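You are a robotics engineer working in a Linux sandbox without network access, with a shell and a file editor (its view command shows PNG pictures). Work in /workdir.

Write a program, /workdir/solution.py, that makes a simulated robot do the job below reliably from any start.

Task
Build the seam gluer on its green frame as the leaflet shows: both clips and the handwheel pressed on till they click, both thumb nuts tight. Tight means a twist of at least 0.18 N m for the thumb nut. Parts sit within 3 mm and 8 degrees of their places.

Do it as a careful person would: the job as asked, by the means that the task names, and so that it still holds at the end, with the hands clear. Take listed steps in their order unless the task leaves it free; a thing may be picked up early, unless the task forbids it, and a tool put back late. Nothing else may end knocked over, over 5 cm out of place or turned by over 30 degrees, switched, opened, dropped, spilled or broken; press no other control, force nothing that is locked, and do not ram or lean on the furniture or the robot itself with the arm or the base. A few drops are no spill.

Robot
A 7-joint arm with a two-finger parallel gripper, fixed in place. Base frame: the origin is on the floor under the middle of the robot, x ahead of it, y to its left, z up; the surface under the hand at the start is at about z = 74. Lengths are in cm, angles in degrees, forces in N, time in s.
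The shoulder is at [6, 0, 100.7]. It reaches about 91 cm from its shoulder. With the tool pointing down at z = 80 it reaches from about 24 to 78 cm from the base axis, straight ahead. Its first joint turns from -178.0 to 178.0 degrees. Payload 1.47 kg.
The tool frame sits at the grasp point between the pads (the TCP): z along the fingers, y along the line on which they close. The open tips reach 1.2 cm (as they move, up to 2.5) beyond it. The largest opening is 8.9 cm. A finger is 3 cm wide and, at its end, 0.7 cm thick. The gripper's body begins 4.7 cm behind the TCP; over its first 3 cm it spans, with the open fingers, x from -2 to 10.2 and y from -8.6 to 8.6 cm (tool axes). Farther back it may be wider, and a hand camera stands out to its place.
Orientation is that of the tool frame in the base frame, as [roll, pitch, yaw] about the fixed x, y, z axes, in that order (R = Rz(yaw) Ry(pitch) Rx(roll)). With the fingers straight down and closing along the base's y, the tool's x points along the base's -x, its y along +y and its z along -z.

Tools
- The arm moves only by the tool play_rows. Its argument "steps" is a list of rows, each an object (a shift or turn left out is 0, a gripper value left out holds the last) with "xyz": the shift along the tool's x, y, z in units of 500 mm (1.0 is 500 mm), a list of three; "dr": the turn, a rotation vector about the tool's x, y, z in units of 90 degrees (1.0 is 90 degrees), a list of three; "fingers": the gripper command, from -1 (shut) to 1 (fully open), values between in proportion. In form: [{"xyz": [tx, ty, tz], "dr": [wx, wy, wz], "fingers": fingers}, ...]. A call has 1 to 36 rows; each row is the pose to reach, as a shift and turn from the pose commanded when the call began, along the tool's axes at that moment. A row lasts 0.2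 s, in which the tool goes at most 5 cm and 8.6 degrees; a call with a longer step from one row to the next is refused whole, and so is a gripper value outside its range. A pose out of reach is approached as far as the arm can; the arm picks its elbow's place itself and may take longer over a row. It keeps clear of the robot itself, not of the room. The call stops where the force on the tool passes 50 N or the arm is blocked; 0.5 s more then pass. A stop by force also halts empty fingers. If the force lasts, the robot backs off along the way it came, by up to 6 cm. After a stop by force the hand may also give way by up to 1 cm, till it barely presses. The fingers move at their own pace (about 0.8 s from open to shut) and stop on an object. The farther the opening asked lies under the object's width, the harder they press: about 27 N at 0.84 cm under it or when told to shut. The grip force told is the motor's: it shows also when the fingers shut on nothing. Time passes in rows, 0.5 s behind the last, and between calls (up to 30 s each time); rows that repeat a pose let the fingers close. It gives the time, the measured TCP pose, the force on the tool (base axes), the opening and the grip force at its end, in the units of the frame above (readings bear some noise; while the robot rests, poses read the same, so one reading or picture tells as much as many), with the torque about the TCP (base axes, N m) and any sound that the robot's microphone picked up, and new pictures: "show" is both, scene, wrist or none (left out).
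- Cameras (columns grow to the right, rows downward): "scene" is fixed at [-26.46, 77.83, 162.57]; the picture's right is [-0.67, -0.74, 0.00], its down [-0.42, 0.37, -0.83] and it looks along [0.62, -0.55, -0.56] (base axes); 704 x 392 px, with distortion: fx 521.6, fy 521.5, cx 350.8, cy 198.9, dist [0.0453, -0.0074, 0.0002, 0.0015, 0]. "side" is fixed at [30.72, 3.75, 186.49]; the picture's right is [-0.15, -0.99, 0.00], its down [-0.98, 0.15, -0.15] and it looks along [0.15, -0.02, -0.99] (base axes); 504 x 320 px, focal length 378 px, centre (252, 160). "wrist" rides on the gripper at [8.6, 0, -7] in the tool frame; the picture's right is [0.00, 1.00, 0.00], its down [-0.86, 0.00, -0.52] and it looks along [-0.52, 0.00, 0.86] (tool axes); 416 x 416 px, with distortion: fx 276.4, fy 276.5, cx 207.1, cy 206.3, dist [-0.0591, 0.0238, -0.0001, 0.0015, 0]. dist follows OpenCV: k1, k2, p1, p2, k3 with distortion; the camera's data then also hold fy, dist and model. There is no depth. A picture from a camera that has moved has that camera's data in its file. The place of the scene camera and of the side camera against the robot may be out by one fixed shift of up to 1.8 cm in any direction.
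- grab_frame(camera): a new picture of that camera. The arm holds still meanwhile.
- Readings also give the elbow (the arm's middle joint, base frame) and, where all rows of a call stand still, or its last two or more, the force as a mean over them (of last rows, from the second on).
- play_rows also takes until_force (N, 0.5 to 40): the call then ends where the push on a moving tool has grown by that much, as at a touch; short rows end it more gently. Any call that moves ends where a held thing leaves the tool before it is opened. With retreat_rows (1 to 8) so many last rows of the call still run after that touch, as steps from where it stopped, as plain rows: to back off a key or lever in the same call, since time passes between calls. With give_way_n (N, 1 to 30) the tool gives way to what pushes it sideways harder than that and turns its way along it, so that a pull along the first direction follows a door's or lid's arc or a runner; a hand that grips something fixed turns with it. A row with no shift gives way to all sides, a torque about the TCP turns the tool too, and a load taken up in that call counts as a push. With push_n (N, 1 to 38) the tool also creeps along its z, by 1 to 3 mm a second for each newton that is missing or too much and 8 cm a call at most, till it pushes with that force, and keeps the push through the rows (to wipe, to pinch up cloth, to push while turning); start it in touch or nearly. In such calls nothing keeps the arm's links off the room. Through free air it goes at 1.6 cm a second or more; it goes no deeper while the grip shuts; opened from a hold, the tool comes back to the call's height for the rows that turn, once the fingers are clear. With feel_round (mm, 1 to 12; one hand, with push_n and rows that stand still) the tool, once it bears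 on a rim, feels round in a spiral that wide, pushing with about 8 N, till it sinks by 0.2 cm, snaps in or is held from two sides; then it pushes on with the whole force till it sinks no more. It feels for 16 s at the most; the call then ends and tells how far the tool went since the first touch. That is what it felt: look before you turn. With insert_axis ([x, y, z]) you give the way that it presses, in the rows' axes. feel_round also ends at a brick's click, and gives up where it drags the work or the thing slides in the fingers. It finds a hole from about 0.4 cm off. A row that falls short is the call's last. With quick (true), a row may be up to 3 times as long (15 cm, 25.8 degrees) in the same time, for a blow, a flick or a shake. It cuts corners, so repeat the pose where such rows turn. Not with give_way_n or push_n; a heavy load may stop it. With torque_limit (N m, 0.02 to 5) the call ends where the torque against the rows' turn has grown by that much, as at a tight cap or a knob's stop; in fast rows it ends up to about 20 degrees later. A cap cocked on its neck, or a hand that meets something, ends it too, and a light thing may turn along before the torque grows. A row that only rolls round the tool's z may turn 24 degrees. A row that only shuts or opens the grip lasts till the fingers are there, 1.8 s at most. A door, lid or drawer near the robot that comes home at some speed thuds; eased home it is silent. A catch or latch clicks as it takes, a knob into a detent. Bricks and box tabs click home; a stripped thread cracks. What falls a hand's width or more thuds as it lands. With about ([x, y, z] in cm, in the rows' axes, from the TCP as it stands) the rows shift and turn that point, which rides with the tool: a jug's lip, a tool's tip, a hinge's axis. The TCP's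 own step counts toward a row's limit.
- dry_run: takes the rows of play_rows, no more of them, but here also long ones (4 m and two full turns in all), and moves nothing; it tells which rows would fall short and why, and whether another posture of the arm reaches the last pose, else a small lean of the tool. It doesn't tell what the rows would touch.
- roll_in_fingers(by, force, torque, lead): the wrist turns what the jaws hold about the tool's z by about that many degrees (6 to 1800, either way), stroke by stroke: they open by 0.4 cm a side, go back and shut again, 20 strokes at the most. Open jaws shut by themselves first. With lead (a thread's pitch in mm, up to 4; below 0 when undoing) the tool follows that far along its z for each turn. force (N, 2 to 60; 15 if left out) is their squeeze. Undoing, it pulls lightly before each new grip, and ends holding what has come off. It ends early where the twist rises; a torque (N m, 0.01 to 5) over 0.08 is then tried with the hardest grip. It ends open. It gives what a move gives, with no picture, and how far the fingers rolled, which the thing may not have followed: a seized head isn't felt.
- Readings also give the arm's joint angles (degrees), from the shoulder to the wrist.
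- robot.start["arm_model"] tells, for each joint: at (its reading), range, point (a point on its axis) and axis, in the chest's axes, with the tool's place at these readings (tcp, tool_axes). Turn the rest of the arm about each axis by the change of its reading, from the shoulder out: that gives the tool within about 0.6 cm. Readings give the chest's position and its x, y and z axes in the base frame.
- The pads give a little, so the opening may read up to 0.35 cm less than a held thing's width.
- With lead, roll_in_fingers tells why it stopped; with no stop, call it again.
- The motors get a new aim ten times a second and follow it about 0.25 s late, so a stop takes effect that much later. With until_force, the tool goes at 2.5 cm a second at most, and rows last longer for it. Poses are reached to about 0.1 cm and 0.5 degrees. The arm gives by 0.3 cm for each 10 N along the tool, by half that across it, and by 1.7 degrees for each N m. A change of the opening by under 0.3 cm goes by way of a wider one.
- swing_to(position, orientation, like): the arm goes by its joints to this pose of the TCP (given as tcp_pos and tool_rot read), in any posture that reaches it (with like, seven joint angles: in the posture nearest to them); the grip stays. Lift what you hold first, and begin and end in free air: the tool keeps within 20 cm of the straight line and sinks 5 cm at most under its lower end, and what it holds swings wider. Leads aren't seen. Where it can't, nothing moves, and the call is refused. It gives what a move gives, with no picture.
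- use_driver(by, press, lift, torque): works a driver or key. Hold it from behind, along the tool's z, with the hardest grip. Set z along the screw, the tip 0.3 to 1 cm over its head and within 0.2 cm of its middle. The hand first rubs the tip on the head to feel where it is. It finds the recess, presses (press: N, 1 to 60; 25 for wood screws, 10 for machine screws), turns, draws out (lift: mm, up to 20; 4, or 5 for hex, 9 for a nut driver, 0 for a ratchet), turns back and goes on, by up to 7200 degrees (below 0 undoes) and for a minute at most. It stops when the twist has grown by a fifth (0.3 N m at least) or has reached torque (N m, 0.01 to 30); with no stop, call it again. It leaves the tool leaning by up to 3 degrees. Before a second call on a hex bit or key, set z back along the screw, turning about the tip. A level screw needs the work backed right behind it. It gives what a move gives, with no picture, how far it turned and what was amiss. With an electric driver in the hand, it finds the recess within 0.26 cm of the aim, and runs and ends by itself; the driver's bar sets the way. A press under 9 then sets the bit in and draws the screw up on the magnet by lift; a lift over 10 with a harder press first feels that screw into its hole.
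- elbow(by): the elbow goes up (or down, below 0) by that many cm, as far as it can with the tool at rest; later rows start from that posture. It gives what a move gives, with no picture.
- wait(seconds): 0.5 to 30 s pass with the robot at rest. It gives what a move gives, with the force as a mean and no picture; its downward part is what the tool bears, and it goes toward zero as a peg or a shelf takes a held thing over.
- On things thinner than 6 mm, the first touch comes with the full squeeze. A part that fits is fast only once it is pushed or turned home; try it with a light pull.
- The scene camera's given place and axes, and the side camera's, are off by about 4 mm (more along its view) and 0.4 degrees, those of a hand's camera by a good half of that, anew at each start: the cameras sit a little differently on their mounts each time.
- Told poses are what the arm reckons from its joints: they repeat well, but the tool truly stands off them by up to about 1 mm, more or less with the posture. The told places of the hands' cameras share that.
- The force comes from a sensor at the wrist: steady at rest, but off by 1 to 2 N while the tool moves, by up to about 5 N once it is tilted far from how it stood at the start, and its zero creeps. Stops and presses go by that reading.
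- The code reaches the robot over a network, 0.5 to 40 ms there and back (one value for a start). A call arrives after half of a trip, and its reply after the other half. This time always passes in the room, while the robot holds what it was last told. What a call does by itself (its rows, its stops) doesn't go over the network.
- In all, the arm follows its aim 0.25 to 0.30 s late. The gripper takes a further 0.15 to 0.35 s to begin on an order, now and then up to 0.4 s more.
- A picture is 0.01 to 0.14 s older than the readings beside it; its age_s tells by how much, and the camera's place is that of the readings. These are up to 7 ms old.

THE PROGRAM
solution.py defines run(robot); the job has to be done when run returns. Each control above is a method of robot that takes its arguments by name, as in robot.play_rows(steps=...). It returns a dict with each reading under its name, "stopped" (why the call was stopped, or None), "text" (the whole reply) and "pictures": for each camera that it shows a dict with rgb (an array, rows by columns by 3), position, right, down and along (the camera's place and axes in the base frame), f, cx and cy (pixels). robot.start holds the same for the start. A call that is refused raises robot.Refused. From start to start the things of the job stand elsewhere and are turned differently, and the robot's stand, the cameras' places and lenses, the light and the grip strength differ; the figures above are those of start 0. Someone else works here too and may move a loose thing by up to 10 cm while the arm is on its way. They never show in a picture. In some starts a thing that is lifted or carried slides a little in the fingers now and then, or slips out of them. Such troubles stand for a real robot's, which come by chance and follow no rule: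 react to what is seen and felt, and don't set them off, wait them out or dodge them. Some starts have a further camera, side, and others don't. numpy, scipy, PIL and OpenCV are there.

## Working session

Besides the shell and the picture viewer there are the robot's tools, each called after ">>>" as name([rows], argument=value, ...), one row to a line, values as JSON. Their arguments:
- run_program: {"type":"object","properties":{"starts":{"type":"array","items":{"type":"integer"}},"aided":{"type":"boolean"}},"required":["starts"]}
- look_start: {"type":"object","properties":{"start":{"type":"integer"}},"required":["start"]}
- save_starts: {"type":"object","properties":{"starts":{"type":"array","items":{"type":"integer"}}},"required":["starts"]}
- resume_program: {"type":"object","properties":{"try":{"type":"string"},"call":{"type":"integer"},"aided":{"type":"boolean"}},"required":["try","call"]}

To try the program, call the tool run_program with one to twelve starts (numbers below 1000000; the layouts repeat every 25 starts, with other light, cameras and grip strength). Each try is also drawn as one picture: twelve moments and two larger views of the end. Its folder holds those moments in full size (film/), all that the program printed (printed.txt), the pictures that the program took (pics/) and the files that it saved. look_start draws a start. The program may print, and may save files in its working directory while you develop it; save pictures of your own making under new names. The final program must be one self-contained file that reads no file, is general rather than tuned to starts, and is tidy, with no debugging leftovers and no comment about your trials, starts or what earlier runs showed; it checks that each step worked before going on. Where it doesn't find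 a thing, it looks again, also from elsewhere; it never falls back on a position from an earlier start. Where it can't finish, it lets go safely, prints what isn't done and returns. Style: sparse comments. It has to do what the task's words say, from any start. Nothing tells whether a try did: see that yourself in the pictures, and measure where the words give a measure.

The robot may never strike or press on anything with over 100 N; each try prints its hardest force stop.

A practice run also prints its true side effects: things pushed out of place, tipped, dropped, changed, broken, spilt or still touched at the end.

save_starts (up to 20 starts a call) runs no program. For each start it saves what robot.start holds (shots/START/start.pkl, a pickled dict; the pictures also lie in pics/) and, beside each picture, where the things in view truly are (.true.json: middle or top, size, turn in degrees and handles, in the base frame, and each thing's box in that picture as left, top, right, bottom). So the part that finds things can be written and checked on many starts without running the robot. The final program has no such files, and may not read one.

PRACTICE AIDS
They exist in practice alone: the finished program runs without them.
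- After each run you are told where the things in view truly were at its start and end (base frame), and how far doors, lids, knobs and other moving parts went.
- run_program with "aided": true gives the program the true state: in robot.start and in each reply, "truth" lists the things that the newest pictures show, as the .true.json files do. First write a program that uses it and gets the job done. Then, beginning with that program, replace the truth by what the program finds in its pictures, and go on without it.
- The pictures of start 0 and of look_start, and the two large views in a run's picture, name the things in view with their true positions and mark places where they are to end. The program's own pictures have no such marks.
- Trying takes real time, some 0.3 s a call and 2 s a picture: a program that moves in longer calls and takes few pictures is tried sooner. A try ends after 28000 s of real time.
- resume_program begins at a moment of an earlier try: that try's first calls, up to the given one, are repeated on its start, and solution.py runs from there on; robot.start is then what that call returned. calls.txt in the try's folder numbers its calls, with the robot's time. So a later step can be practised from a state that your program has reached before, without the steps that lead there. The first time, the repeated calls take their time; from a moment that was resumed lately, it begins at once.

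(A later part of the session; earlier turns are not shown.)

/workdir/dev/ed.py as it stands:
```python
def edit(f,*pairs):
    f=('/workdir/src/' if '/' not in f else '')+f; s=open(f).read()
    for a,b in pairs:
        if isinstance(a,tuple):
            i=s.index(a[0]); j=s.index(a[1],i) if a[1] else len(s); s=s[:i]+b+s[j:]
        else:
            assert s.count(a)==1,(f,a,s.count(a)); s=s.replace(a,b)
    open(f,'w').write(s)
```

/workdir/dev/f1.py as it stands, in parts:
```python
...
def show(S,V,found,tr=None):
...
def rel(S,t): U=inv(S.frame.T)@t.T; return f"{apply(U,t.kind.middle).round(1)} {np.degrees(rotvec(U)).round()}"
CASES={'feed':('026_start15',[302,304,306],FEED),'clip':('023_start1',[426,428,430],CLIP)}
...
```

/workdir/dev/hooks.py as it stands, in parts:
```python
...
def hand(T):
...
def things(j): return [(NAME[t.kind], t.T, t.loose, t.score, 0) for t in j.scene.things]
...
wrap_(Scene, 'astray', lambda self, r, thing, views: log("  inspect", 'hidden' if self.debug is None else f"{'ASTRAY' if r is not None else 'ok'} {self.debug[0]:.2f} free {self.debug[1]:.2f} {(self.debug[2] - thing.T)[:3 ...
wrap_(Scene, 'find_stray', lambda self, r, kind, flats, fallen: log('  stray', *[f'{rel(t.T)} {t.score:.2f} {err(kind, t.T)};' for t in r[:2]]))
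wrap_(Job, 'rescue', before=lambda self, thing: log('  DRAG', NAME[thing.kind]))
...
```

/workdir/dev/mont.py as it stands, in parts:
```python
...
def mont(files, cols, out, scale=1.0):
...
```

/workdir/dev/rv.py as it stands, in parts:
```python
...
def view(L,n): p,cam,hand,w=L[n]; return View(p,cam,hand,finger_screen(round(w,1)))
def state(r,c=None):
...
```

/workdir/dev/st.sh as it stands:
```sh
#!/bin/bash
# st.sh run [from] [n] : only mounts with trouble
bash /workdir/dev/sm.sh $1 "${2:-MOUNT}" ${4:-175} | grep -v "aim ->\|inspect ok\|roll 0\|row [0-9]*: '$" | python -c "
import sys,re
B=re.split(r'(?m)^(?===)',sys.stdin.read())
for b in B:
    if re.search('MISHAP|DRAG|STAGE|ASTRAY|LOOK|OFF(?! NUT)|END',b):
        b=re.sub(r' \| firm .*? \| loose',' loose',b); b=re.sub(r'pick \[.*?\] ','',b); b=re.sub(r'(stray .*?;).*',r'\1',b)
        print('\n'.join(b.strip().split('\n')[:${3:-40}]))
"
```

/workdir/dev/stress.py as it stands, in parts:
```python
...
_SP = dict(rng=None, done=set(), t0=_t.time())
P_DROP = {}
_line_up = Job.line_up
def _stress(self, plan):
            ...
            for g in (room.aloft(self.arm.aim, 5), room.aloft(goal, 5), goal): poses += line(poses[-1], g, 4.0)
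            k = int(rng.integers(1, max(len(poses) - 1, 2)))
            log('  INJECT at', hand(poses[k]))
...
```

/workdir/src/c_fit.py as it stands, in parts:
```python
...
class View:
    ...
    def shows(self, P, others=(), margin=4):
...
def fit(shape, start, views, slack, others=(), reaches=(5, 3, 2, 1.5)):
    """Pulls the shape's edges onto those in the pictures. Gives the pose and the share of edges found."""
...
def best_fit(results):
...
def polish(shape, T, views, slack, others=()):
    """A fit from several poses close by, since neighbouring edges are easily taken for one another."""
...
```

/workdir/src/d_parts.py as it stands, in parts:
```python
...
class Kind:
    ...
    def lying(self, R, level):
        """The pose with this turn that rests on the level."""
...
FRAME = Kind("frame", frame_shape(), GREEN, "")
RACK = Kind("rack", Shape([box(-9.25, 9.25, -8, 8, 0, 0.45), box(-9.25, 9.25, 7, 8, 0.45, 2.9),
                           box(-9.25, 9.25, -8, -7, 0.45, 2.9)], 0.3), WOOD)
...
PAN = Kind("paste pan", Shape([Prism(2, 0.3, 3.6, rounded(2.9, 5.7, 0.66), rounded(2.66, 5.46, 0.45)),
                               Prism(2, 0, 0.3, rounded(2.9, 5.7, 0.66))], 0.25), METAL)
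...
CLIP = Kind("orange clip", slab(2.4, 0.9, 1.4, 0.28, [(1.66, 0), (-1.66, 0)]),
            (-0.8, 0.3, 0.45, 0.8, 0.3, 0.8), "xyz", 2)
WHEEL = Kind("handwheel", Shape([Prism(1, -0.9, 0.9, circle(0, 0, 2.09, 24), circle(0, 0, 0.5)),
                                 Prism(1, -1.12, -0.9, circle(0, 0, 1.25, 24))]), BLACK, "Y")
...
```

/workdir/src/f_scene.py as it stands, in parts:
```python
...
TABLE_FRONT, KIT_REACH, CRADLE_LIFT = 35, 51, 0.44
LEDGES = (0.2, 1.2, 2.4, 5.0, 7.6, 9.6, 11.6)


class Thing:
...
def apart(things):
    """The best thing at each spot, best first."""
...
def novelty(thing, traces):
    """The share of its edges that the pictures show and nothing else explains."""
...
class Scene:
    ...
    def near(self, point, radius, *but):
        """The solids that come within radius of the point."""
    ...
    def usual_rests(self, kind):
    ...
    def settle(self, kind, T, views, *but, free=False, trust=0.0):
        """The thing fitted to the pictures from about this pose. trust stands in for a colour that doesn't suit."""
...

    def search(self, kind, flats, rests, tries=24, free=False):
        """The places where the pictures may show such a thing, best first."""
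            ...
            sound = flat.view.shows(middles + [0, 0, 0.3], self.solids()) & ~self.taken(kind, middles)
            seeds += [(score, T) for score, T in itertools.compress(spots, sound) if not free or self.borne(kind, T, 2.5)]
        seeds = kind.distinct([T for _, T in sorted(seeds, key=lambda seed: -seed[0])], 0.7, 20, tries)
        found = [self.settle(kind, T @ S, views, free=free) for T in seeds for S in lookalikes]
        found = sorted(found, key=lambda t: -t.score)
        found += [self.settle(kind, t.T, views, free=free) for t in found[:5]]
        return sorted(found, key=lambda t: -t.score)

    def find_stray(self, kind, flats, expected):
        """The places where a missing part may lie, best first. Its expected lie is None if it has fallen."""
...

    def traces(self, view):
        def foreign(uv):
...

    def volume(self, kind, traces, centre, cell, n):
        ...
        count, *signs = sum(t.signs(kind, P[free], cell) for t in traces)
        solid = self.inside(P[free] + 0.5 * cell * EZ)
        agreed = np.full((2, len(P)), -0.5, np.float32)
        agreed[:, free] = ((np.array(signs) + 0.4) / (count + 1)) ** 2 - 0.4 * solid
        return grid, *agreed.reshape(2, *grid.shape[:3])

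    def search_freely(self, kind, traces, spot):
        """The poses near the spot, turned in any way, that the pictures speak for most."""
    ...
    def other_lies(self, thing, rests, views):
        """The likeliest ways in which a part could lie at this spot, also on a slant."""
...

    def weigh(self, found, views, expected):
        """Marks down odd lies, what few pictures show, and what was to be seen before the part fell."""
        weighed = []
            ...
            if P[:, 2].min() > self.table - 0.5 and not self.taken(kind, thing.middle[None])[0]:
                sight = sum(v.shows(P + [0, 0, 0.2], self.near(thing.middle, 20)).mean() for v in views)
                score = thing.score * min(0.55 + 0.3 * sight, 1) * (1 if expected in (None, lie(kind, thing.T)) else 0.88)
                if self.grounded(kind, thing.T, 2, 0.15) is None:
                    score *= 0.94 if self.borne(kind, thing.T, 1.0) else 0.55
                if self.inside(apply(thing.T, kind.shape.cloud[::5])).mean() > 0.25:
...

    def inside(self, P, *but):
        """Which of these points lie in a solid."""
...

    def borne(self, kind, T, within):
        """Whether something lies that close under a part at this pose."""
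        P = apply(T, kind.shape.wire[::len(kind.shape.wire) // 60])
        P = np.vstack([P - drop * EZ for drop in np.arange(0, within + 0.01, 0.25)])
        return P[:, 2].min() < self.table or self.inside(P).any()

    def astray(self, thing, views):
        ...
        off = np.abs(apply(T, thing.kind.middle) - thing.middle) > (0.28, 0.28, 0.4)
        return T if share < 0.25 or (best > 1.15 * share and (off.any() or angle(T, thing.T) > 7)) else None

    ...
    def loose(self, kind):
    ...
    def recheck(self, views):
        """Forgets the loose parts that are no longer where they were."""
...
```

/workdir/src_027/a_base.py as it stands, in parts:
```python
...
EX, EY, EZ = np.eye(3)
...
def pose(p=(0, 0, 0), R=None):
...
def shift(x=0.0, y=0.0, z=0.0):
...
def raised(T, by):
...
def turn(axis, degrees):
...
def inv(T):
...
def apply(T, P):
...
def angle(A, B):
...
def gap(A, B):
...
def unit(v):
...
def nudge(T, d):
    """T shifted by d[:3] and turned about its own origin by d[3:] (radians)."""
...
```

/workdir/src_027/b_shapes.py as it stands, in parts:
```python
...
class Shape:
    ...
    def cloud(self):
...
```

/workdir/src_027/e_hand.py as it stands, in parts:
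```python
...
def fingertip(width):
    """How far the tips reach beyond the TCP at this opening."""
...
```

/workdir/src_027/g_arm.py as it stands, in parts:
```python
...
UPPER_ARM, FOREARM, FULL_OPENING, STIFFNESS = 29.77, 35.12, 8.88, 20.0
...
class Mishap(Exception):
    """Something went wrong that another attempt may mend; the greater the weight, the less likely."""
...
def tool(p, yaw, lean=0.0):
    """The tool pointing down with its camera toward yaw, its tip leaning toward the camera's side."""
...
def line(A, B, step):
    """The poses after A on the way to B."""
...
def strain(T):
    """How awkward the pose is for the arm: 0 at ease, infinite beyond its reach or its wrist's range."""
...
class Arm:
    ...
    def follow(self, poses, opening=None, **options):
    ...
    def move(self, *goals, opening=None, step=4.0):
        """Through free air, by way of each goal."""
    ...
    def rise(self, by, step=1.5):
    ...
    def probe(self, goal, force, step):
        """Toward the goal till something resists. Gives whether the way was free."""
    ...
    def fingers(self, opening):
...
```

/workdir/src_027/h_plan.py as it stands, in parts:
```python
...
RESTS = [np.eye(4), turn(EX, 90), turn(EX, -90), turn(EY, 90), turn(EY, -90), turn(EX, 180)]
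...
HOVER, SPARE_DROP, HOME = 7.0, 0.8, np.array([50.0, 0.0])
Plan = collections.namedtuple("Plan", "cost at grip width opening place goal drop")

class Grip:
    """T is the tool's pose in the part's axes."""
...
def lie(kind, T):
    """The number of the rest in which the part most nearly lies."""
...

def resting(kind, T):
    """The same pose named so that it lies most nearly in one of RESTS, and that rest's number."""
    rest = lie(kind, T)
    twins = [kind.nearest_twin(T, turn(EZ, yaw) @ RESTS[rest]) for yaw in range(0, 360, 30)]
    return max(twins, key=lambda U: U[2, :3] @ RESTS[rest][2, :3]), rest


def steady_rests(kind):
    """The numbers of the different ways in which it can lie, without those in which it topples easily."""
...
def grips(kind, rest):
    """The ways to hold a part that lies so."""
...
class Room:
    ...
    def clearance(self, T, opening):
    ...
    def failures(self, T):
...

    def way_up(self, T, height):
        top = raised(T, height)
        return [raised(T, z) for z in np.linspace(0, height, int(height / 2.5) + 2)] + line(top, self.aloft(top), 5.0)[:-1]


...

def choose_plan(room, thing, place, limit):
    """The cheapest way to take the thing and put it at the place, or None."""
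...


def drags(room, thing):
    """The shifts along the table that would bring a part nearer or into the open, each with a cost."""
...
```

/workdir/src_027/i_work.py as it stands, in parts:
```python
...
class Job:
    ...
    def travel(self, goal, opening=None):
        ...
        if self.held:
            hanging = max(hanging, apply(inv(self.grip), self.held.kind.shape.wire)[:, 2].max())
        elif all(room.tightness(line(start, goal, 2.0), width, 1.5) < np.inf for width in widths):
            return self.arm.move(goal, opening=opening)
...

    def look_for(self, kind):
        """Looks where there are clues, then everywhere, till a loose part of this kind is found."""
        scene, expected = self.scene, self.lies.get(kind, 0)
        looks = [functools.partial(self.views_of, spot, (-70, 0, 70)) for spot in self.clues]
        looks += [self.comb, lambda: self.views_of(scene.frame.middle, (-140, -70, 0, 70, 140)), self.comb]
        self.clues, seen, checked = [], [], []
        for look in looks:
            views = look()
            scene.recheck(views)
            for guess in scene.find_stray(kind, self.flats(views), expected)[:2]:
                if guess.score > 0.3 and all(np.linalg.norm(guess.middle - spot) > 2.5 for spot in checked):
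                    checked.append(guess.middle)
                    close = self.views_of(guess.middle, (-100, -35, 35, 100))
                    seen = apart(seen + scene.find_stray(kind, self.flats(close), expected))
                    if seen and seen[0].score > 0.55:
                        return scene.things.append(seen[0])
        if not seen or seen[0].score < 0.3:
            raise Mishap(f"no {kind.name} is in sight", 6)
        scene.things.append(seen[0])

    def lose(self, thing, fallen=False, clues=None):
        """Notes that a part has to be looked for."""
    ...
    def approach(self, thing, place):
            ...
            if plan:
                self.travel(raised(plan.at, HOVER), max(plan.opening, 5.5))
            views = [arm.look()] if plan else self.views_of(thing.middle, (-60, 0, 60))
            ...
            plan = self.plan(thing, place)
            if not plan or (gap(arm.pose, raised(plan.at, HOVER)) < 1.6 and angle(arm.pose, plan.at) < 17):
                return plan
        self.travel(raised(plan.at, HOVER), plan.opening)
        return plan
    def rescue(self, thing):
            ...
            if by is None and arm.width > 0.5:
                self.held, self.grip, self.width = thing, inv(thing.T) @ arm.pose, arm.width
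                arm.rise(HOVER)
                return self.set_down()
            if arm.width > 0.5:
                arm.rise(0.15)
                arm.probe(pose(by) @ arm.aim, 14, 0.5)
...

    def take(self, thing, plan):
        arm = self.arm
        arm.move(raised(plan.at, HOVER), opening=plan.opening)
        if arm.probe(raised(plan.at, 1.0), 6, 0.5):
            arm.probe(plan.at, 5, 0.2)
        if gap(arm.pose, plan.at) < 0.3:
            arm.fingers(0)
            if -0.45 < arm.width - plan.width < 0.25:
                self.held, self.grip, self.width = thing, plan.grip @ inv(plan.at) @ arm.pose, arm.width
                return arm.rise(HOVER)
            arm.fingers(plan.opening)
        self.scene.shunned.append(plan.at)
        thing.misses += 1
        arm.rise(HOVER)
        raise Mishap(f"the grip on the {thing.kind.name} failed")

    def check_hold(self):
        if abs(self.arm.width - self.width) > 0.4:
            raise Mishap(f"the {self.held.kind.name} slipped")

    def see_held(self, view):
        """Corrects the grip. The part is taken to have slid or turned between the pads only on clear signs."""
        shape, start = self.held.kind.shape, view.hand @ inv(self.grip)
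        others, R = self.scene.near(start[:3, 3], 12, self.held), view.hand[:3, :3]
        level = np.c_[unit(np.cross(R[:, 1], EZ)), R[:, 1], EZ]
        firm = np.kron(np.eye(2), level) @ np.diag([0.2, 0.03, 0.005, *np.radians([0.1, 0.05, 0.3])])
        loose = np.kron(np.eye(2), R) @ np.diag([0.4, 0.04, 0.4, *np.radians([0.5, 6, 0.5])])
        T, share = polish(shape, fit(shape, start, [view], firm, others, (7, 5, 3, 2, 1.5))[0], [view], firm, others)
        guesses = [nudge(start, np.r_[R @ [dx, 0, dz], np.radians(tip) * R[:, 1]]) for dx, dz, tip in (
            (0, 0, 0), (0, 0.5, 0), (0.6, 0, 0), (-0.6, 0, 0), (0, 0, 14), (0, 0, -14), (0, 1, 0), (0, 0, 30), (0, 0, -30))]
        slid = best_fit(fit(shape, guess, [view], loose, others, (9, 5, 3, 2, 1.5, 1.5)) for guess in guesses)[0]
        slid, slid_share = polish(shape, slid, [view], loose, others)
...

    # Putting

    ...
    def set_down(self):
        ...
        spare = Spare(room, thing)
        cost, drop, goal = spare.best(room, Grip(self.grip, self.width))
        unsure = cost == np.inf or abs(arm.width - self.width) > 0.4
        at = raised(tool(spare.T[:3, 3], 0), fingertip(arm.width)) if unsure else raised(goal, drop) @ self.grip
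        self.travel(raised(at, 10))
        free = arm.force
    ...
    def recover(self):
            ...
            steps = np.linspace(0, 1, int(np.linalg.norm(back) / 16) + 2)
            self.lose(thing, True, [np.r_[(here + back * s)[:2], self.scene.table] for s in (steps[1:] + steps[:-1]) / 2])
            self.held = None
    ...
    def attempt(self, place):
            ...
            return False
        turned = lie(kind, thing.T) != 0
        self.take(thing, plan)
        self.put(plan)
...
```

View /workdir/out/m.png

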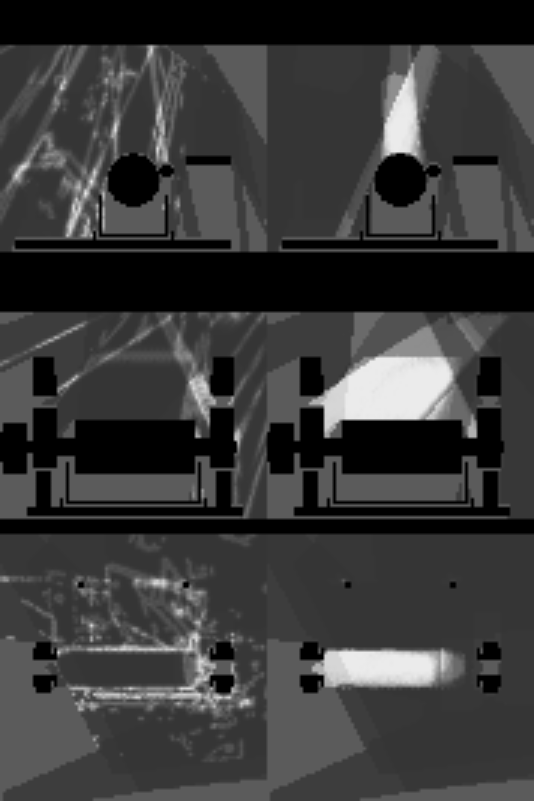

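```bash
cd /workdir/dev; export OMP_NUM_THREADS=1; cat > e.py <<'EOF'
from ed import edit
edit('f_scene.py',
("LEDGES = (0.2, 1.2, 2.4, 5.0, 7.6, 9.6, 11.6)\n",""),
("def search(self, kind, flats, rests, tries=24, free=False):","def search(self, kind, flats, rests, tries=24):"),
("seeds += [(score, T) for score, T in itertools.compress(spots, sound) if not free or self.borne(kind, T, 2.5)]","seeds += itertools.compress(spots, sound)"),
("self.settle(kind, T @ S, views, free=free) for T in seeds","self.settle(kind, T @ S, views) for T in seeds"),
("self.settle(kind, t.T, views, free=free) for t in found[:5]","self.settle(kind, t.T, views) for t in found[:5]"),
(("    def find_stray(self","    def traces(self"),'''    def find_stray(self, kind, flats, expected, spot):
        """The places where a missing part may lie, best first. Its expected lie is None if it has fallen."""
        views, rests = [flat.view for flat in flats], [RESTS[k] for k in steady_rests(kind) | {expected or 0}]
        traces, found = [self.traces(view) for view in views], self.search(kind, flats, self.usual_rests(kind), 16)[:6]
        for R in rests:
            found += self.search(kind, flats, [kind.lying(R, self.table)], 12)[:4]
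        found = self.weigh(found, traces, expected)
        if spot is not None and (not found or found[0].score < 0.65):
            found = apart(found + self.weigh(self.search_freely(kind, traces, spot), traces, expected))
        return apart(self.weigh(sum((self.other_lies(t, rests, views) for t in found[:3]), []), traces, expected) + found)

'''),
('''        solid = self.inside(P[free] + 0.5 * cell * EZ)
''',''),
('''** 2 - 0.4 * solid
        return grid, *agreed.reshape(2, *grid.shape[:3])''','''** 2
        solid = ndimage.binary_erosion(self.inside(P).reshape(grid.shape[:3]))
        return grid, *(agreed.reshape(2, *solid.shape) - np.float32(0.5) * solid)'''),
("def weigh(self, found, views, expected):","def weigh(self, found, traces, expected):"),
('''what few pictures show, and what was''','''what few pictures show, what known things explain, and what was'''),
('''sum(v.shows(P + [0, 0, 0.2], self.near(thing.middle, 20)).mean() for v in views)
                score = thing.score * min(0.55 + 0.3 * sight, 1) * (1 if expected in (None, lie(kind, thing.T)) else 0.88)
''','''sum(t.view.shows(P + [0, 0, 0.2], self.near(thing.middle, 20)).mean() for t in traces)
                score = thing.score * min(0.55 + 0.3 * sight, 1) * min(0.3 + novelty(thing, traces), 1)
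                score *= 1 if expected in (None, lie(kind, thing.T)) else 0.88
'''),
("0.94 if self.borne(kind, thing.T, 1.0) else","0.94 if self.borne(kind, thing.T) else"),
('''    def borne(self, kind, T, within):
        """Whether something lies that close under a part at this pose."""''','''    def borne(self, kind, T):
        """Whether something lies close under a part at this pose."""'''),
("np.arange(0, within + 0.01, 0.25)","(0, 0.25, 0.5, 0.75, 1)"),
("return T if share < 0.25 or","return T if share < 0.4 or"),
)
edit('h_plan.py',
('"cost at grip width opening place goal drop"','"cost at hover grip width opening place goal drop"'),
('''def resting(kind, T):
    """The same pose named so that it lies most nearly in one of RESTS, and that rest's number."""
    rest = lie(kind, T)
''','''def resting(kind, T, rest=None):
    """The same pose named so that it lies most nearly in one of RESTS, and that rest's number."""
    rest = lie(kind, T) if rest is None else rest
'''),
('''    def way_up(self, T, height):
        top = raised(T, height)
        return [raised(T, z) for z in np.linspace(0, height, int(height / 2.5) + 2)] + line(top, self.aloft(top), 5.0)[:-1]
''','''    def way_up(self, T, height, way=EZ):
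        poses = [pose(s * way) @ T for s in np.linspace(0, height, int(height / 2.5) + 2)]
        return poses + line(poses[-1], self.aloft(poses[-1]), 5.0)[:-1]

    def ways_out(self, thing, at):
        """Directions along the pads in which a part may be drawn from where it lies, each with a cost."""
        up, P = unit(EZ - at[2, 1] * at[:3, 1]), apply(thing.T, thing.kind.shape.cloud[::4])
        if not self.scene.lodged(thing):
            return [(0.0, up)]
        ways = [way for a in (0, 20, -20, 40, -40, 60, -60) if (way := turn(at[:3, 1], a)[:3, :3] @ up) @ at[:3, 2] < -0.4]
        snags = [np.mean([self.scene.inside(P + s * way, thing) for s in (0.7, 1.5, 2.5, 4, 6)]) for way in ways]
        return sorted(((150 * snag + 1 - way[2], way) for snag, way in zip(snags, ways) if way[2] > 0.2), key=lambda w: w[0])[:3]
'''),
(("def choose_plan(room","def drags(room"),'''def takes(thing):
    """The grips that suit a part as it lies, each with a cost and the tool's pose."""
    kind = thing.kind
    for rest in sorted({lie(kind, R) for R in RESTS}):
        T = resting(kind, thing.T, rest)[0]
        if T[2, :3] @ RESTS[rest][2, :3] > 0.25:
            for roll, grip in itertools.product((0, -10, 10, -20, 20) if kind.round == 1 and rest == 0 else (0,), grips(kind, rest)):
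                at = T @ turn(EY, roll) @ grip.T
                if at[2, 2] < -0.3:
                    yield grip.cost + abs(roll) / 15, at, grip


def choose_plan(room, thing, place, limit):
    """The cheapest way to take the thing and put it at the place, or None."""
    options = [(cost + 4 * room.failures(at), place.least(grip), at, grip) for cost, at, grip in takes(thing)]
    best, rating, patience = None, functools.lru_cache(None)(functools.partial(place.best, room)), 150
    for cost, least, at, grip in sorted(options, key=lambda option: option[0] + option[1]):
        if cost + least >= limit or patience == 0:
            break
        cost += strain(at)
        if cost + least >= limit or room.clearance(at, grip.width) < 0.08:
            continue
        patience -= best is not None
        more, drop, goal = rating(grip)
        ways = room.ways_out(thing, at) if cost + more < limit else ()
        for (snags, way), (spare, fee) in itertools.product(ways, ((1.5, 0), (0.7, 0.8))):
            opening, total = min(grip.width + spare, FULL_OPENING), cost + more + snags + fee
            if total < limit and (total := total + room.tightness(room.way_up(at, HOVER, way), opening)) < limit:
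                limit, best = total, Plan(total, at, pose(HOVER * way) @ at, grip.T, grip.width, opening, place, goal, drop)
    return best


'''))
edit('f_scene.py',('''    def weigh(self''','''    def lodged(self, thing):
        """Whether a part lies in or on the frame, or leans on something."""
        T, rest = resting(thing.kind, thing.T)
        in_frame = np.all(abs(apply(inv(self.frame.T), thing.middle) - FRAME.middle) < FRAME.size / 2 + [0, 0, 5])
        return in_frame or T[2, :3] @ RESTS[rest][2, :3] < 0.96

    def weigh(self'''))
edit('i_work.py',
('''            hanging = max(hanging, apply(inv(self.grip), self.held.kind.shape.wire)[:, 2].max())
''','''            hanging = max(hanging, apply(inv(self.grip), self.held.kind.shape.wire)[:, 2].max())
'''),
(("    def look_for(self","    def lose(self"),'''    def look_for(self, kind):
        """Looks where there are clues, then everywhere, till a loose part of this kind is found."""
        scene, expected = self.scene, self.lies.get(kind, 0)
        stands = [(t.middle + 4 * EZ, (-140, -70, 0, 70, 140)) for t in scene.things if t.kind in (FRAME, RACK)]
        looks = [(spot, (-70, 0, 70)) for spot in self.clues] + [(None, ()), *stands, (None, ())]
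        self.clues, seen, checked = [], [], []
        for spot, turns in looks:
            views = self.comb() if spot is None else self.views_of(spot, turns)
            scene.recheck(views)
            for guess in scene.find_stray(kind, self.flats(views), expected, spot)[:2] if views else ():
                if guess.score > 0.25 and all(np.linalg.norm(guess.middle - spot) > 2.5 for spot in checked):
                    checked.append(guess.middle)
                    close = self.views_of(guess.middle, (-100, -35, 35, 100)) or views
                    seen = apart(seen + scene.find_stray(kind, self.flats(close), expected, guess.middle))
                    if seen and seen[0].score > 0.52:
                        return scene.things.append(seen[0])
        if not seen or seen[0].score < 0.28:
            raise Mishap(f"no {kind.name} is in sight", 6)
        scene.things.append(seen[0])

'''),
("self.travel(raised(plan.at, HOVER), max(plan.opening, 5.5))","self.travel(plan.hover, max(plan.opening, 5.5))"),
("gap(arm.pose, raised(plan.at, HOVER)) < 1.6","gap(arm.pose, plan.hover) < 1.6"),
("self.travel(raised(plan.at, HOVER), plan.opening)","self.travel(plan.hover, plan.opening)"),
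('''                self.held, self.grip, self.width = thing, inv(thing.T) @ arm.pose, arm.width
                arm.rise(HOVER)
                return self.set_down()
            if arm.width > 0.5:
''','''                if self.draw_out(thing, inv(thing.T) @ arm.pose, raised(at, HOVER)):
                    return self.set_down()
            elif arm.width > 0.5:
'''),
(("    def take(self","    def check_hold"),'''    def take(self, thing, plan):
        arm, up = self.arm, unit((plan.hover - plan.at)[:3, 3])
        arm.move(plan.hover, opening=plan.opening)
        if arm.probe(pose(up) @ plan.at, 6, 0.5):
            arm.probe(plan.at, 5, 0.2)
        if gap(arm.pose, plan.at) < 0.3:
            arm.fingers(0)
            if -0.45 < arm.width - plan.width < 0.25 and self.draw_out(thing, plan.grip @ inv(plan.at) @ arm.pose, plan.hover):
                return
            arm.fingers(plan.opening)
        self.scene.shunned.append(plan.at)
        thing.misses += 1
        arm.move(pose(HOVER * up) @ arm.aim, step=1.5)
        raise Mishap(f"the grip on the {thing.kind.name} failed")

    def draw_out(self, thing, grip, goal):
        """Lifts a gripped part, gently if it is lodged. Gives whether it came free; if not, it is put back."""
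        arm, start = self.arm, self.arm.aim
        self.held, self.grip, self.width = thing, grip, arm.width
        if not self.scene.lodged(thing):
            arm.move(goal, step=1.5)
        elif not arm.follow(line(start, goal, 0.4), until_force=14, give_way_n=4) and arm.width > 0.3:
            arm.probe(start, 6, 0.4)
            self.held = None
        return self.held is not None

'''),
(('''        guesses = [nudge(start, np.r_[R @''','''    # Putting'''),'''        slides = [(0, 0, 0), (0, 0.5, 0), (0.6, 0, 0), (-0.6, 0, 0), (0, 0, 14), (0, 0, -14), (0, 1, 0), (0, 0, 30), (0, 0, -30)]
        if share < 0.38:
            reach = np.ptp(apply(inv(self.grip), shape.wire)[:, 0]) / 2 + 1
            slides += itertools.product(np.linspace(-reach, reach, int(reach) * 2 + 3), (0, 0.8), (0, -18, 18, -40, 40))
        guesses = [nudge(start, np.r_[R @ [0, 0, dz] + dx * level[:, 0], np.radians(tip) * R[:, 1]]) for dx, dz, tip in slides]
        slid = best_fit(fit(shape, guess, [view], loose, others, (9, 5, 3, 2, 1.5, 1.5)) for guess in guesses)[0]
        slid, slid_share = polish(shape, slid, [view], loose, others)
        if slid_share > max(1.2 * share, share + 0.12, 0.35):
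            self.grip = inv(slid) @ view.hand
        elif share > 0.27:
            self.grip = inv(nudge(T, np.r_[(start - T)[:3, 3] * (0.5 if gap(start, T) < 0.2 else 0), 0, 0, 0])) @ view.hand
        else:
            self.width = None
            raise Mishap(f"the {self.held.kind.name} doesn't hang as it was taken")

'''),
("unsure = cost == np.inf or abs(arm.width - self.width) > 0.4","unsure = cost == np.inf or not self.width or abs(arm.width - self.width) > 0.4"),
("Grip(self.grip, self.width))","Grip(self.grip, arm.width))"),
("turned = lie(kind, thing.T) != 0\n","turned = lie(kind, thing.T) != 0 or scene.lodged(thing)\n"),
("np.r_[(here + back * s)[:2], self.scene.table] for s","np.r_[(here + back * s)[:2], self.scene.table + 9.5] for s"),
)
edit('../dev/hooks.py',("lambda self, r, kind, flats, fallen: log","lambda self, r, kind, *a: log"))
EOF
python e.py; grep -n "R @ \[0, 0, dz\]" -B3 -A3 ../src/i_work.py; grep -h "held 0" ../runs/02[2-7]*/log.txt | awk '{print $2}' | sort -n | head -12 | tr '\n' ' '
```

```text
254-        if share < 0.38:
255-            reach = np.ptp(apply(inv(self.grip), shape.wire)[:, 0]) / 2 + 1
256-            slides += itertools.product(np.linspace(-reach, reach, int(reach) * 2 + 3), (0, 0.8), (0, -18, 18, -40, 40))
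257:        guesses = [nudge(start, np.r_[R @ [0, 0, dz] + dx * level[:, 0], np.radians(tip) * R[:, 1]]) for dx, dz, tip in slides]
258-        slid = best_fit(fit(shape, guess, [view], loose, others, (9, 5, 3, 2, 1.5, 1.5)) for guess in guesses)[0]
259-        slid, slid_share = polish(shape, slid, [view], loose, others)
260-        if slid_share > max(1.2 * share, share + 0.12, 0.35):
0.15 0.27 0.31 0.32 0.35 0.39 0.40 0.40 0.40 0.45 0.45 0.46 
```

```bash
cd /workdir/dev; export OMP_NUM_THREADS=1; cat > e.py <<'EOF'
from ed import edit
edit('i_work.py',
('''give_way_n=4) and arm.width > 0.3:
''','''give_way_n=4):
            self.check_hold()
'''))
EOF
python e.py; cat > f4.py <<'EOF'
from f1 import *
# held pan
L=looks('027_start14'); S=state('027_start14',56); J=Job.__new__(Job); J.scene=S; v=view(L,56); th=S.loose(PAN)[0]; J.held=th
g=[g for g in grips(PAN,0) if np.allclose(g.T[:3,3],[0,-0.13,5.53],atol=0.03)][0]; J.grip=g.T; t=time.time(); J.see_held(v)
print('pan',(apply(inv(J.grip),PAN.middle)-apply(inv(g.T),PAN.middle)).round(2),angle(J.grip,g.T),time.time()-t)
ims=show(S,[v],[Thing(PAN,v.hand@inv(J.grip))])
for name,seat in (('feed',(-5.52,0,7.4)),('clip',(0,7.42,11.83))):
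    r,ns,kind=CASES[name]; L=looks(r); S=state(r,ns[0]); V=[view(L,n) for n in ns]; J.scene=S; J.held=None; J.regrips=0
    S.things=[t for t in S.things if not (t.kind is kind and t.loose)]; t=time.time()
    F=S.find_stray(kind,J.flats(V),None,S.frame.middle); print(name,[(rel(S,f),round(f.score,2)) for f in F[:3]],time.time()-t)
    S.things.append(F[0]); t=time.time(); place=Seat(kind,S.frame.T@shift(*seat),4,0 if kind is CLIP else 2.7); p=J.plan(F[0],place)
    print(time.time()-t, p and (round(p.cost,1),(inv(S.frame.T)@p.at)[:3].round(2),(p.hover-p.at)[:3,3].round(1),p.width,p.opening,p.place is place))
    if not p: print(choose_rescue(J.room(F[0]),F[0]))
mont(ims,1,'../out/m.png')
EOF
python f4.py
```

```text
pan [-6.44 -0.07  0.23] 50.42865544315293 2.5694377422332764
feed [('[-5.7  1.7  6.7] [ 56.  43. -14.]', np.float64(0.66))] 7.404186010360718
11.29250955581665 (np.float64(31.9), array([[ 0.88,  0.47,  0.04, -3.94],
       [ 0.45, -0.82, -0.36,  5.04],
       [-0.13,  0.34, -0.93, 12.28]]), array([-3.2,  0.7,  6.2]), np.float64(0.6000000000000006), np.float64(2.1000000000000005), False)
clip [('[-0.2  5.9 11.9] [70. -2.  2.]', np.float64(0.84))] 7.280388832092285
9.90938687324524 (np.float64(6.5), array([[-0.04,  1.  ,  0.02, -0.22],
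       [ 0.67,  0.01,  0.74,  3.96],
       [ 0.74,  0.04, -0.67, 12.87]]), array([-0.3, -0. ,  7. ]), np.float64(4.8), np.float64(6.3), False)
```

View /workdir/out/m.png

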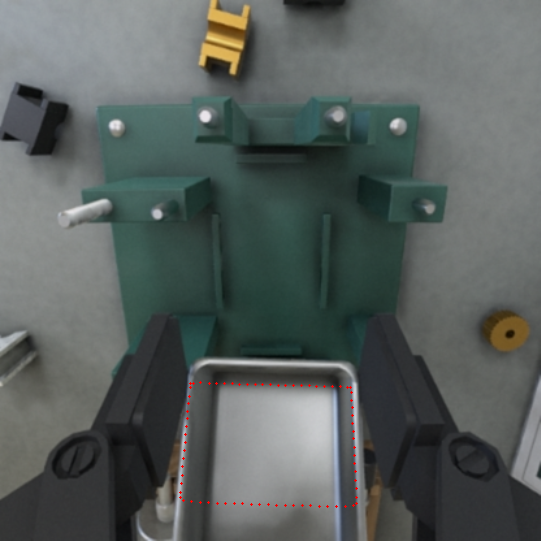

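```bash
cd /workdir/dev; export OMP_NUM_THREADS=1; cat > e.py <<'EOF'
from ed import edit
edit('i_work.py',
(('''        slides = [(0, 0, 0), (0, 0.5, 0)''','''        slid = best_fit('''),'''        guesses = [nudge(start, np.r_[R @ [dx, 0, dz], np.radians(tip) * R[:, 1]]) for dx, dz, tip in (
            (0, 0, 0), (0, 0.5, 0), (0.6, 0, 0), (-0.6, 0, 0), (0, 0, 14), (0, 0, -14), (0, 1, 0), (0, 0, 30), (0, 0, -30))]
'''),
("share + 0.12, 0.35):","share + 0.12, 0.38):"),
("elif share > 0.27:","elif share > (0.25 if self.held.kind is WHEEL else 0.35):"),
("at = raised(tool(spare.T[:3, 3], 0), fingertip(arm.width)) if unsure else raised(goal, drop) @ self.grip","at = raised(goal, drop) @ self.grip if cost < np.inf else raised(tool(spare.T[:3, 3], 0), fingertip(arm.width))"),
("self.travel(raised(at, 10))","self.travel(raised(at, 14 if unsure else 10))"),
)
EOF
python e.py; bash st.sh 027_start13 MOUNT 14 200; awk '/MOUNT BLOCK \(0, 7.42/,/MOUNT CLIP/' ../runs/027_start14/log.txt | cut -c1-190 | head -14; for r in 02[2-7]*; do :; done; grep -h -A200 "MOUNT WHEEL" ../runs/02[2-7]*/log.txt | awk '/MOUNT WHEEL/{f=1} /MOUNT PLATE/{f=0} f&&/held 0/{print $2, $0}' | cut -c1-5,50-130 | tr '\n' ';' | sed 's/firm[^|]*|//g' | cut -c1-1500
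```

```text
== MOUNT WHEEL (0, -9.9, 5.8) after call 230 real 734 robot 534
 confirm 0.64 moved [0.01 -0.02 -0.01] 0.7
 plan WHEEL at [71.16 -51.39 76.5] cost 3.5 yaw -0.2 tilt [-0.2 -42.] w2.02 put yaw -90.0 tilt [0. 0.] drop 0.0 STAGE
 held 0.63 slid [-0.01 -0.04 0.] 0.1 loose 0.64 [-0.11 -0.08 0.13] 0.3
 confirm 0.55 moved [0.22 -0.39 0.02] 22.1
 plan WHEEL at [35.33 -24.82 76.06] cost 3.9 yaw -179.0 tilt [0.1 -6.] w4.20 put yaw -90.0 tilt [6. -0.] drop 0.0 direct
 held 0.27 slid [0. 0. 0.] 0.0 loose 0.31 [-0.09 -0.04 -0.24] 25.4
 #256 t523 play 9 {'until_force': 25} -> [-0.07 -10.4 7.19] yaw -90.2 F[0.4 -7.2 -1.5] w4.15 heard: snap
== MOUNT PLATE (6.2, 0, 7.0) after call 259 real 825 robot 612
 confirm 0.73 moved [-0.73 -0.11 -0.73] 6.7
 plan PLATE at [68.17 19.05 74.88] cost 1.6 yaw 85.5 tilt [-5.2 -0.4] w3.80 put yaw -90.0 tilt [0. -0.] drop 0.0 direct
 MISHAP the grip on the yellow delivery plate failed
 confirm 0.88 moved [-1.29 0.29 -0.53] 179.7
 confirm 0.86 moved [-0.05 -0.11 0.] 0.1
 plan PLATE at [66.82 19.23 74.36] cost 1.6 yaw 85.2 tilt [-0. 0.] w3.80 put yaw -90.0 tilt [0. -0.] drop 0.0 direct
 held 0.82 slid [0.01 0.02 -0.01] 0.1 loose 0.83 [0.03 0.03 -0.03] 0.1
== MOUNT NUT (-6.92, 4.4, 10.05) after call 356 real 1295 robot 1065
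 confirm 0.70 moved [0.02 0.1 -0.12] 2.3
 plan NUT at [63.21 -55.47 74.67] cost 2.2 yaw -30.0 tilt [-11. -19.1] w2.57 put yaw 30.0 tilt [11. -19.1] drop 0.0 direct
 held 0.69 slid [0.01 0.02 0.] 0.0 loose 0.70 [-0. 0.03 0.] 1.3
 #368 t906 play 5 {'push_n': 10, 'feel_round': 4, } -> [-7.3 4.14 12.74] yaw 29.8 F[-0.7 -0.1 1.] w2.51 the tool went since the first touch: [-0.1, -0.05, -0.74] | stopped in row 5: it sank and bears 
END real 1555s robot 1324 cpu 150
== MOUNT BLOCK (0, 7.42, 9.67) after call 312 real 1041 robot 745
  plan BLOCK at [59.2  18.21 75.03] cost 5.3 pick [ 0.64 14.89  3.74] yaw -0.8 tilt [ -0.5 -22.1] w1.92 G[-1.56  0.    3.74] put [-1.56  7.42 13.41] yaw 0.1 tilt [  0. -22.] drop 0.0 direct
   #313 t701 play 1  -> [ 0.08 -7.41 20.32] yaw -0.2 tilt [-0.  -0.1] F[-0.2 -0.4 -0.1] w2.49 q[-29   6  61  -8] 
   #314 t703 play 9  -> [ 0.63 14.99 10.79] yaw -1.0 tilt [ -0.2 -21.7] F[ 0.   0.  -0.4] w5.47 q[-25  -7  17  30] 
   #315 look
  confirm 0.67 moved [-0.02  0.09 -0.  ] 0.5 
  plan BLOCK at [59.19 18.3  75.02] cost 5.2 pick [ 0.63 14.96  3.39] yaw -0.4 tilt [ -0.1 -22. ] w1.92 G[-1.56  0.    3.39] put [-1.56  7.42 13.06] yaw 0.1 tilt [  0. -22.] drop 0.0 direct
   #316 t707 play 1  -> [ 0.57 14.98 10.39] yaw -0.5 tilt [  0.  -21.8] F[-0.2  0.1 -0.4] w3.36 q[-24  -6  16  29] 
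   #317 t710 play 13 {'until_force': 6} -> [ 0.59 14.98  5.54] yaw -0.5 tilt [ -0.1 -21.8] F[ 0.2  0.2 -0.6] w3.36 q[-21  -4   9  28] stopped in row 13: '
   #318 t712 play 5  -> [ 0.62 14.95 12.58] yaw -0.5 tilt [  0.  -21.8] F[ 0.   0.1 -0.8] w3.36 q[-25  -8  20  29] 
  MISHAP the grip on the black pressure block failed
   #319 t713 play 6  -> [ 0.59 14.99 19.55] yaw -0.5 tilt [  0.  -21.8] F[-0.2  0.1 -0.6] w3.36 q[-25 -11  31  30] 
  plan BLOCK at [59.19 18.3  75.02] cost 0.0 pick [ 2.19 14.95  2.94] yaw 89.6 tilt [0. 0.] w3.20 G[0.   0.   2.95] put [-3.76 22.84  2.94] yaw 0.0 tilt [ 0. -0.] drop 0.0 STAGE
   #320 t721 play 15  -> [ 2.2  15.04  9.93] yaw 89.7 tilt [-0.1  0. ] F[-0.2 -0.5 -0.1] w5.47 q[ -9   5  50 -74] 
0.51 irm [-0.14 -0.05 -0.01] | loose 0.52 [-0.15 -0.05  0.  ] 0.2 ;0.46  loose 0.68 [-0.45 -0.09  0.35] 29.5 ;0.67 0. -0.  0.] | loose 0.67 [-0.01 -0.    0.01] 0.8 ;0.50 irm [-0.06 -0.02 -0.  ] | loose 0.51 [-0.07 -0.02  0.  ] 0.6 ;0.47 irm [-0.2   0.07 -0.02] | loose 0.49 [-0.14  0.08 -0.1 ] 0.8 ;0.60  loose 0.74 [-0.44 -0.07  0.22] 29.1 ;0.74 0. -0. -0.] | loose 0.75 [-0.   -0.01  0.  ] 14.6 ;0.40 irm [ 0.04 -0.01 -0.  ] | loose 0.44 [-0.04 -0.01  0.06] 1.2 ;0.47 irm [-0.15  0.01 -0.02] | loose 0.48 [-0.15  0.01 -0.03] 0.4 ;0.66 irm [ 0.06 -0.03 -0.  ] | loose 0.74 [ 0.23 -0.04 -0.27] 29.1 ;0.39 irm [-0.07  0.02  0.01] | loose 0.42 [-0.17  0.03  0.1 ] 1.2 ;0.51 irm [-0.  -0.1 -0. ] | loose 0.53 [ 0.01 -0.1  -0.02] 0.3 ;0.63 irm [-0.03 -0.08  0.  ] | loose 0.64 [-0.11 -0.08  0.13] 0.3 ;0.27 1 -0.05 -0.  ] | loose 0.31 [-0.09 -0.04 -0.24] 25.4 ;0.48 irm [-0.06  0.05 -0.  ] | loose 0.51 [-0.1   0.05  0.04] 0.5 ;0.49 irm [-0.07  0.06 -0.01] | loose 0.52 [-0.12  0.06  0.06] 0.6 ;
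```

```bash
cd /workdir/dev; export OMP_NUM_THREADS=1; cat > e.py <<'EOF'
from ed import edit
edit('i_work.py',
(("        elif share > (0.25 if","            raise Mishap(f\"the {self.held.kind.name} doesn't hang"),'''        elif share > 0.33:
            self.grip = inv(nudge(T, np.r_[(start - T)[:3, 3] * (0.5 if gap(start, T) < 0.2 else 0), 0, 0, 0])) @ view.hand
        elif self.held.kind not in LATCHING and self.regrips < 2:
            self.width, self.regrips = None, self.regrips + 1
'''))
EOF
python e.py; sed -n '/def see_held/,/# Putting/p' ../src/i_work.py | tail -14; sed -i 's/            k = int(rng.integers(1, max(len(poses) - 1, 2)))/            near = [i for i, T in enumerate(poses) if i > 0 and np.abs((inv(self.scene.frame.T) @ T)[:2, 3]).max() < 10.5]\n            k = int(rng.choice(near)) if near and OVER else int(rng.integers(1, max(len(poses) - 1, 2)))/; s/^P_DROP = {}/P_DROP, OVER = {}, True/' stress.py; (cat stress.py; echo 'SEED, LIMIT, P_ANY = 1, 2700, 0.35') > xs.py; python build.py dev extra=xs.py; python p3.py 1 0 3 2>&1 | tail -8 | cut -c1-400
```

```text
        T, share = polish(shape, fit(shape, start, [view], firm, others, (7, 5, 3, 2, 1.5))[0], [view], firm, others)
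        guesses = [nudge(start, np.r_[R @ [dx, 0, dz], np.radians(tip) * R[:, 1]]) for dx, dz, tip in (
            (0, 0, 0), (0, 0.5, 0), (0.6, 0, 0), (-0.6, 0, 0), (0, 0, 14), (0, 0, -14), (0, 1, 0), (0, 0, 30), (0, 0, -30))]
        slid = best_fit(fit(shape, guess, [view], loose, others, (9, 5, 3, 2, 1.5, 1.5)) for guess in guesses)[0]
        slid, slid_share = polish(shape, slid, [view], loose, others)
        if slid_share > max(1.2 * share, share + 0.12, 0.38):
            self.grip = inv(slid) @ view.hand
        elif share > 0.33:
            self.grip = inv(nudge(T, np.r_[(start - T)[:3, 3] * (0.5 if gap(start, T) < 0.2 else 0), 0, 0, 0])) @ view.hand
        elif self.held.kind not in LATCHING and self.regrips < 2:
            self.width, self.regrips = None, self.regrips + 1
            raise Mishap(f"the {self.held.kind.name} doesn't hang as it was taken")

    # Putting
0 [57. -7.] 38s LOW 9/38, BLO drag@[88. 20.][-13.   0.]o0/45 2/13, CLIP LACK, WHE 1/22>/0 4/6/6
3 [57. -2.] 22s BLO 7/38, WHE 6/21/6
```

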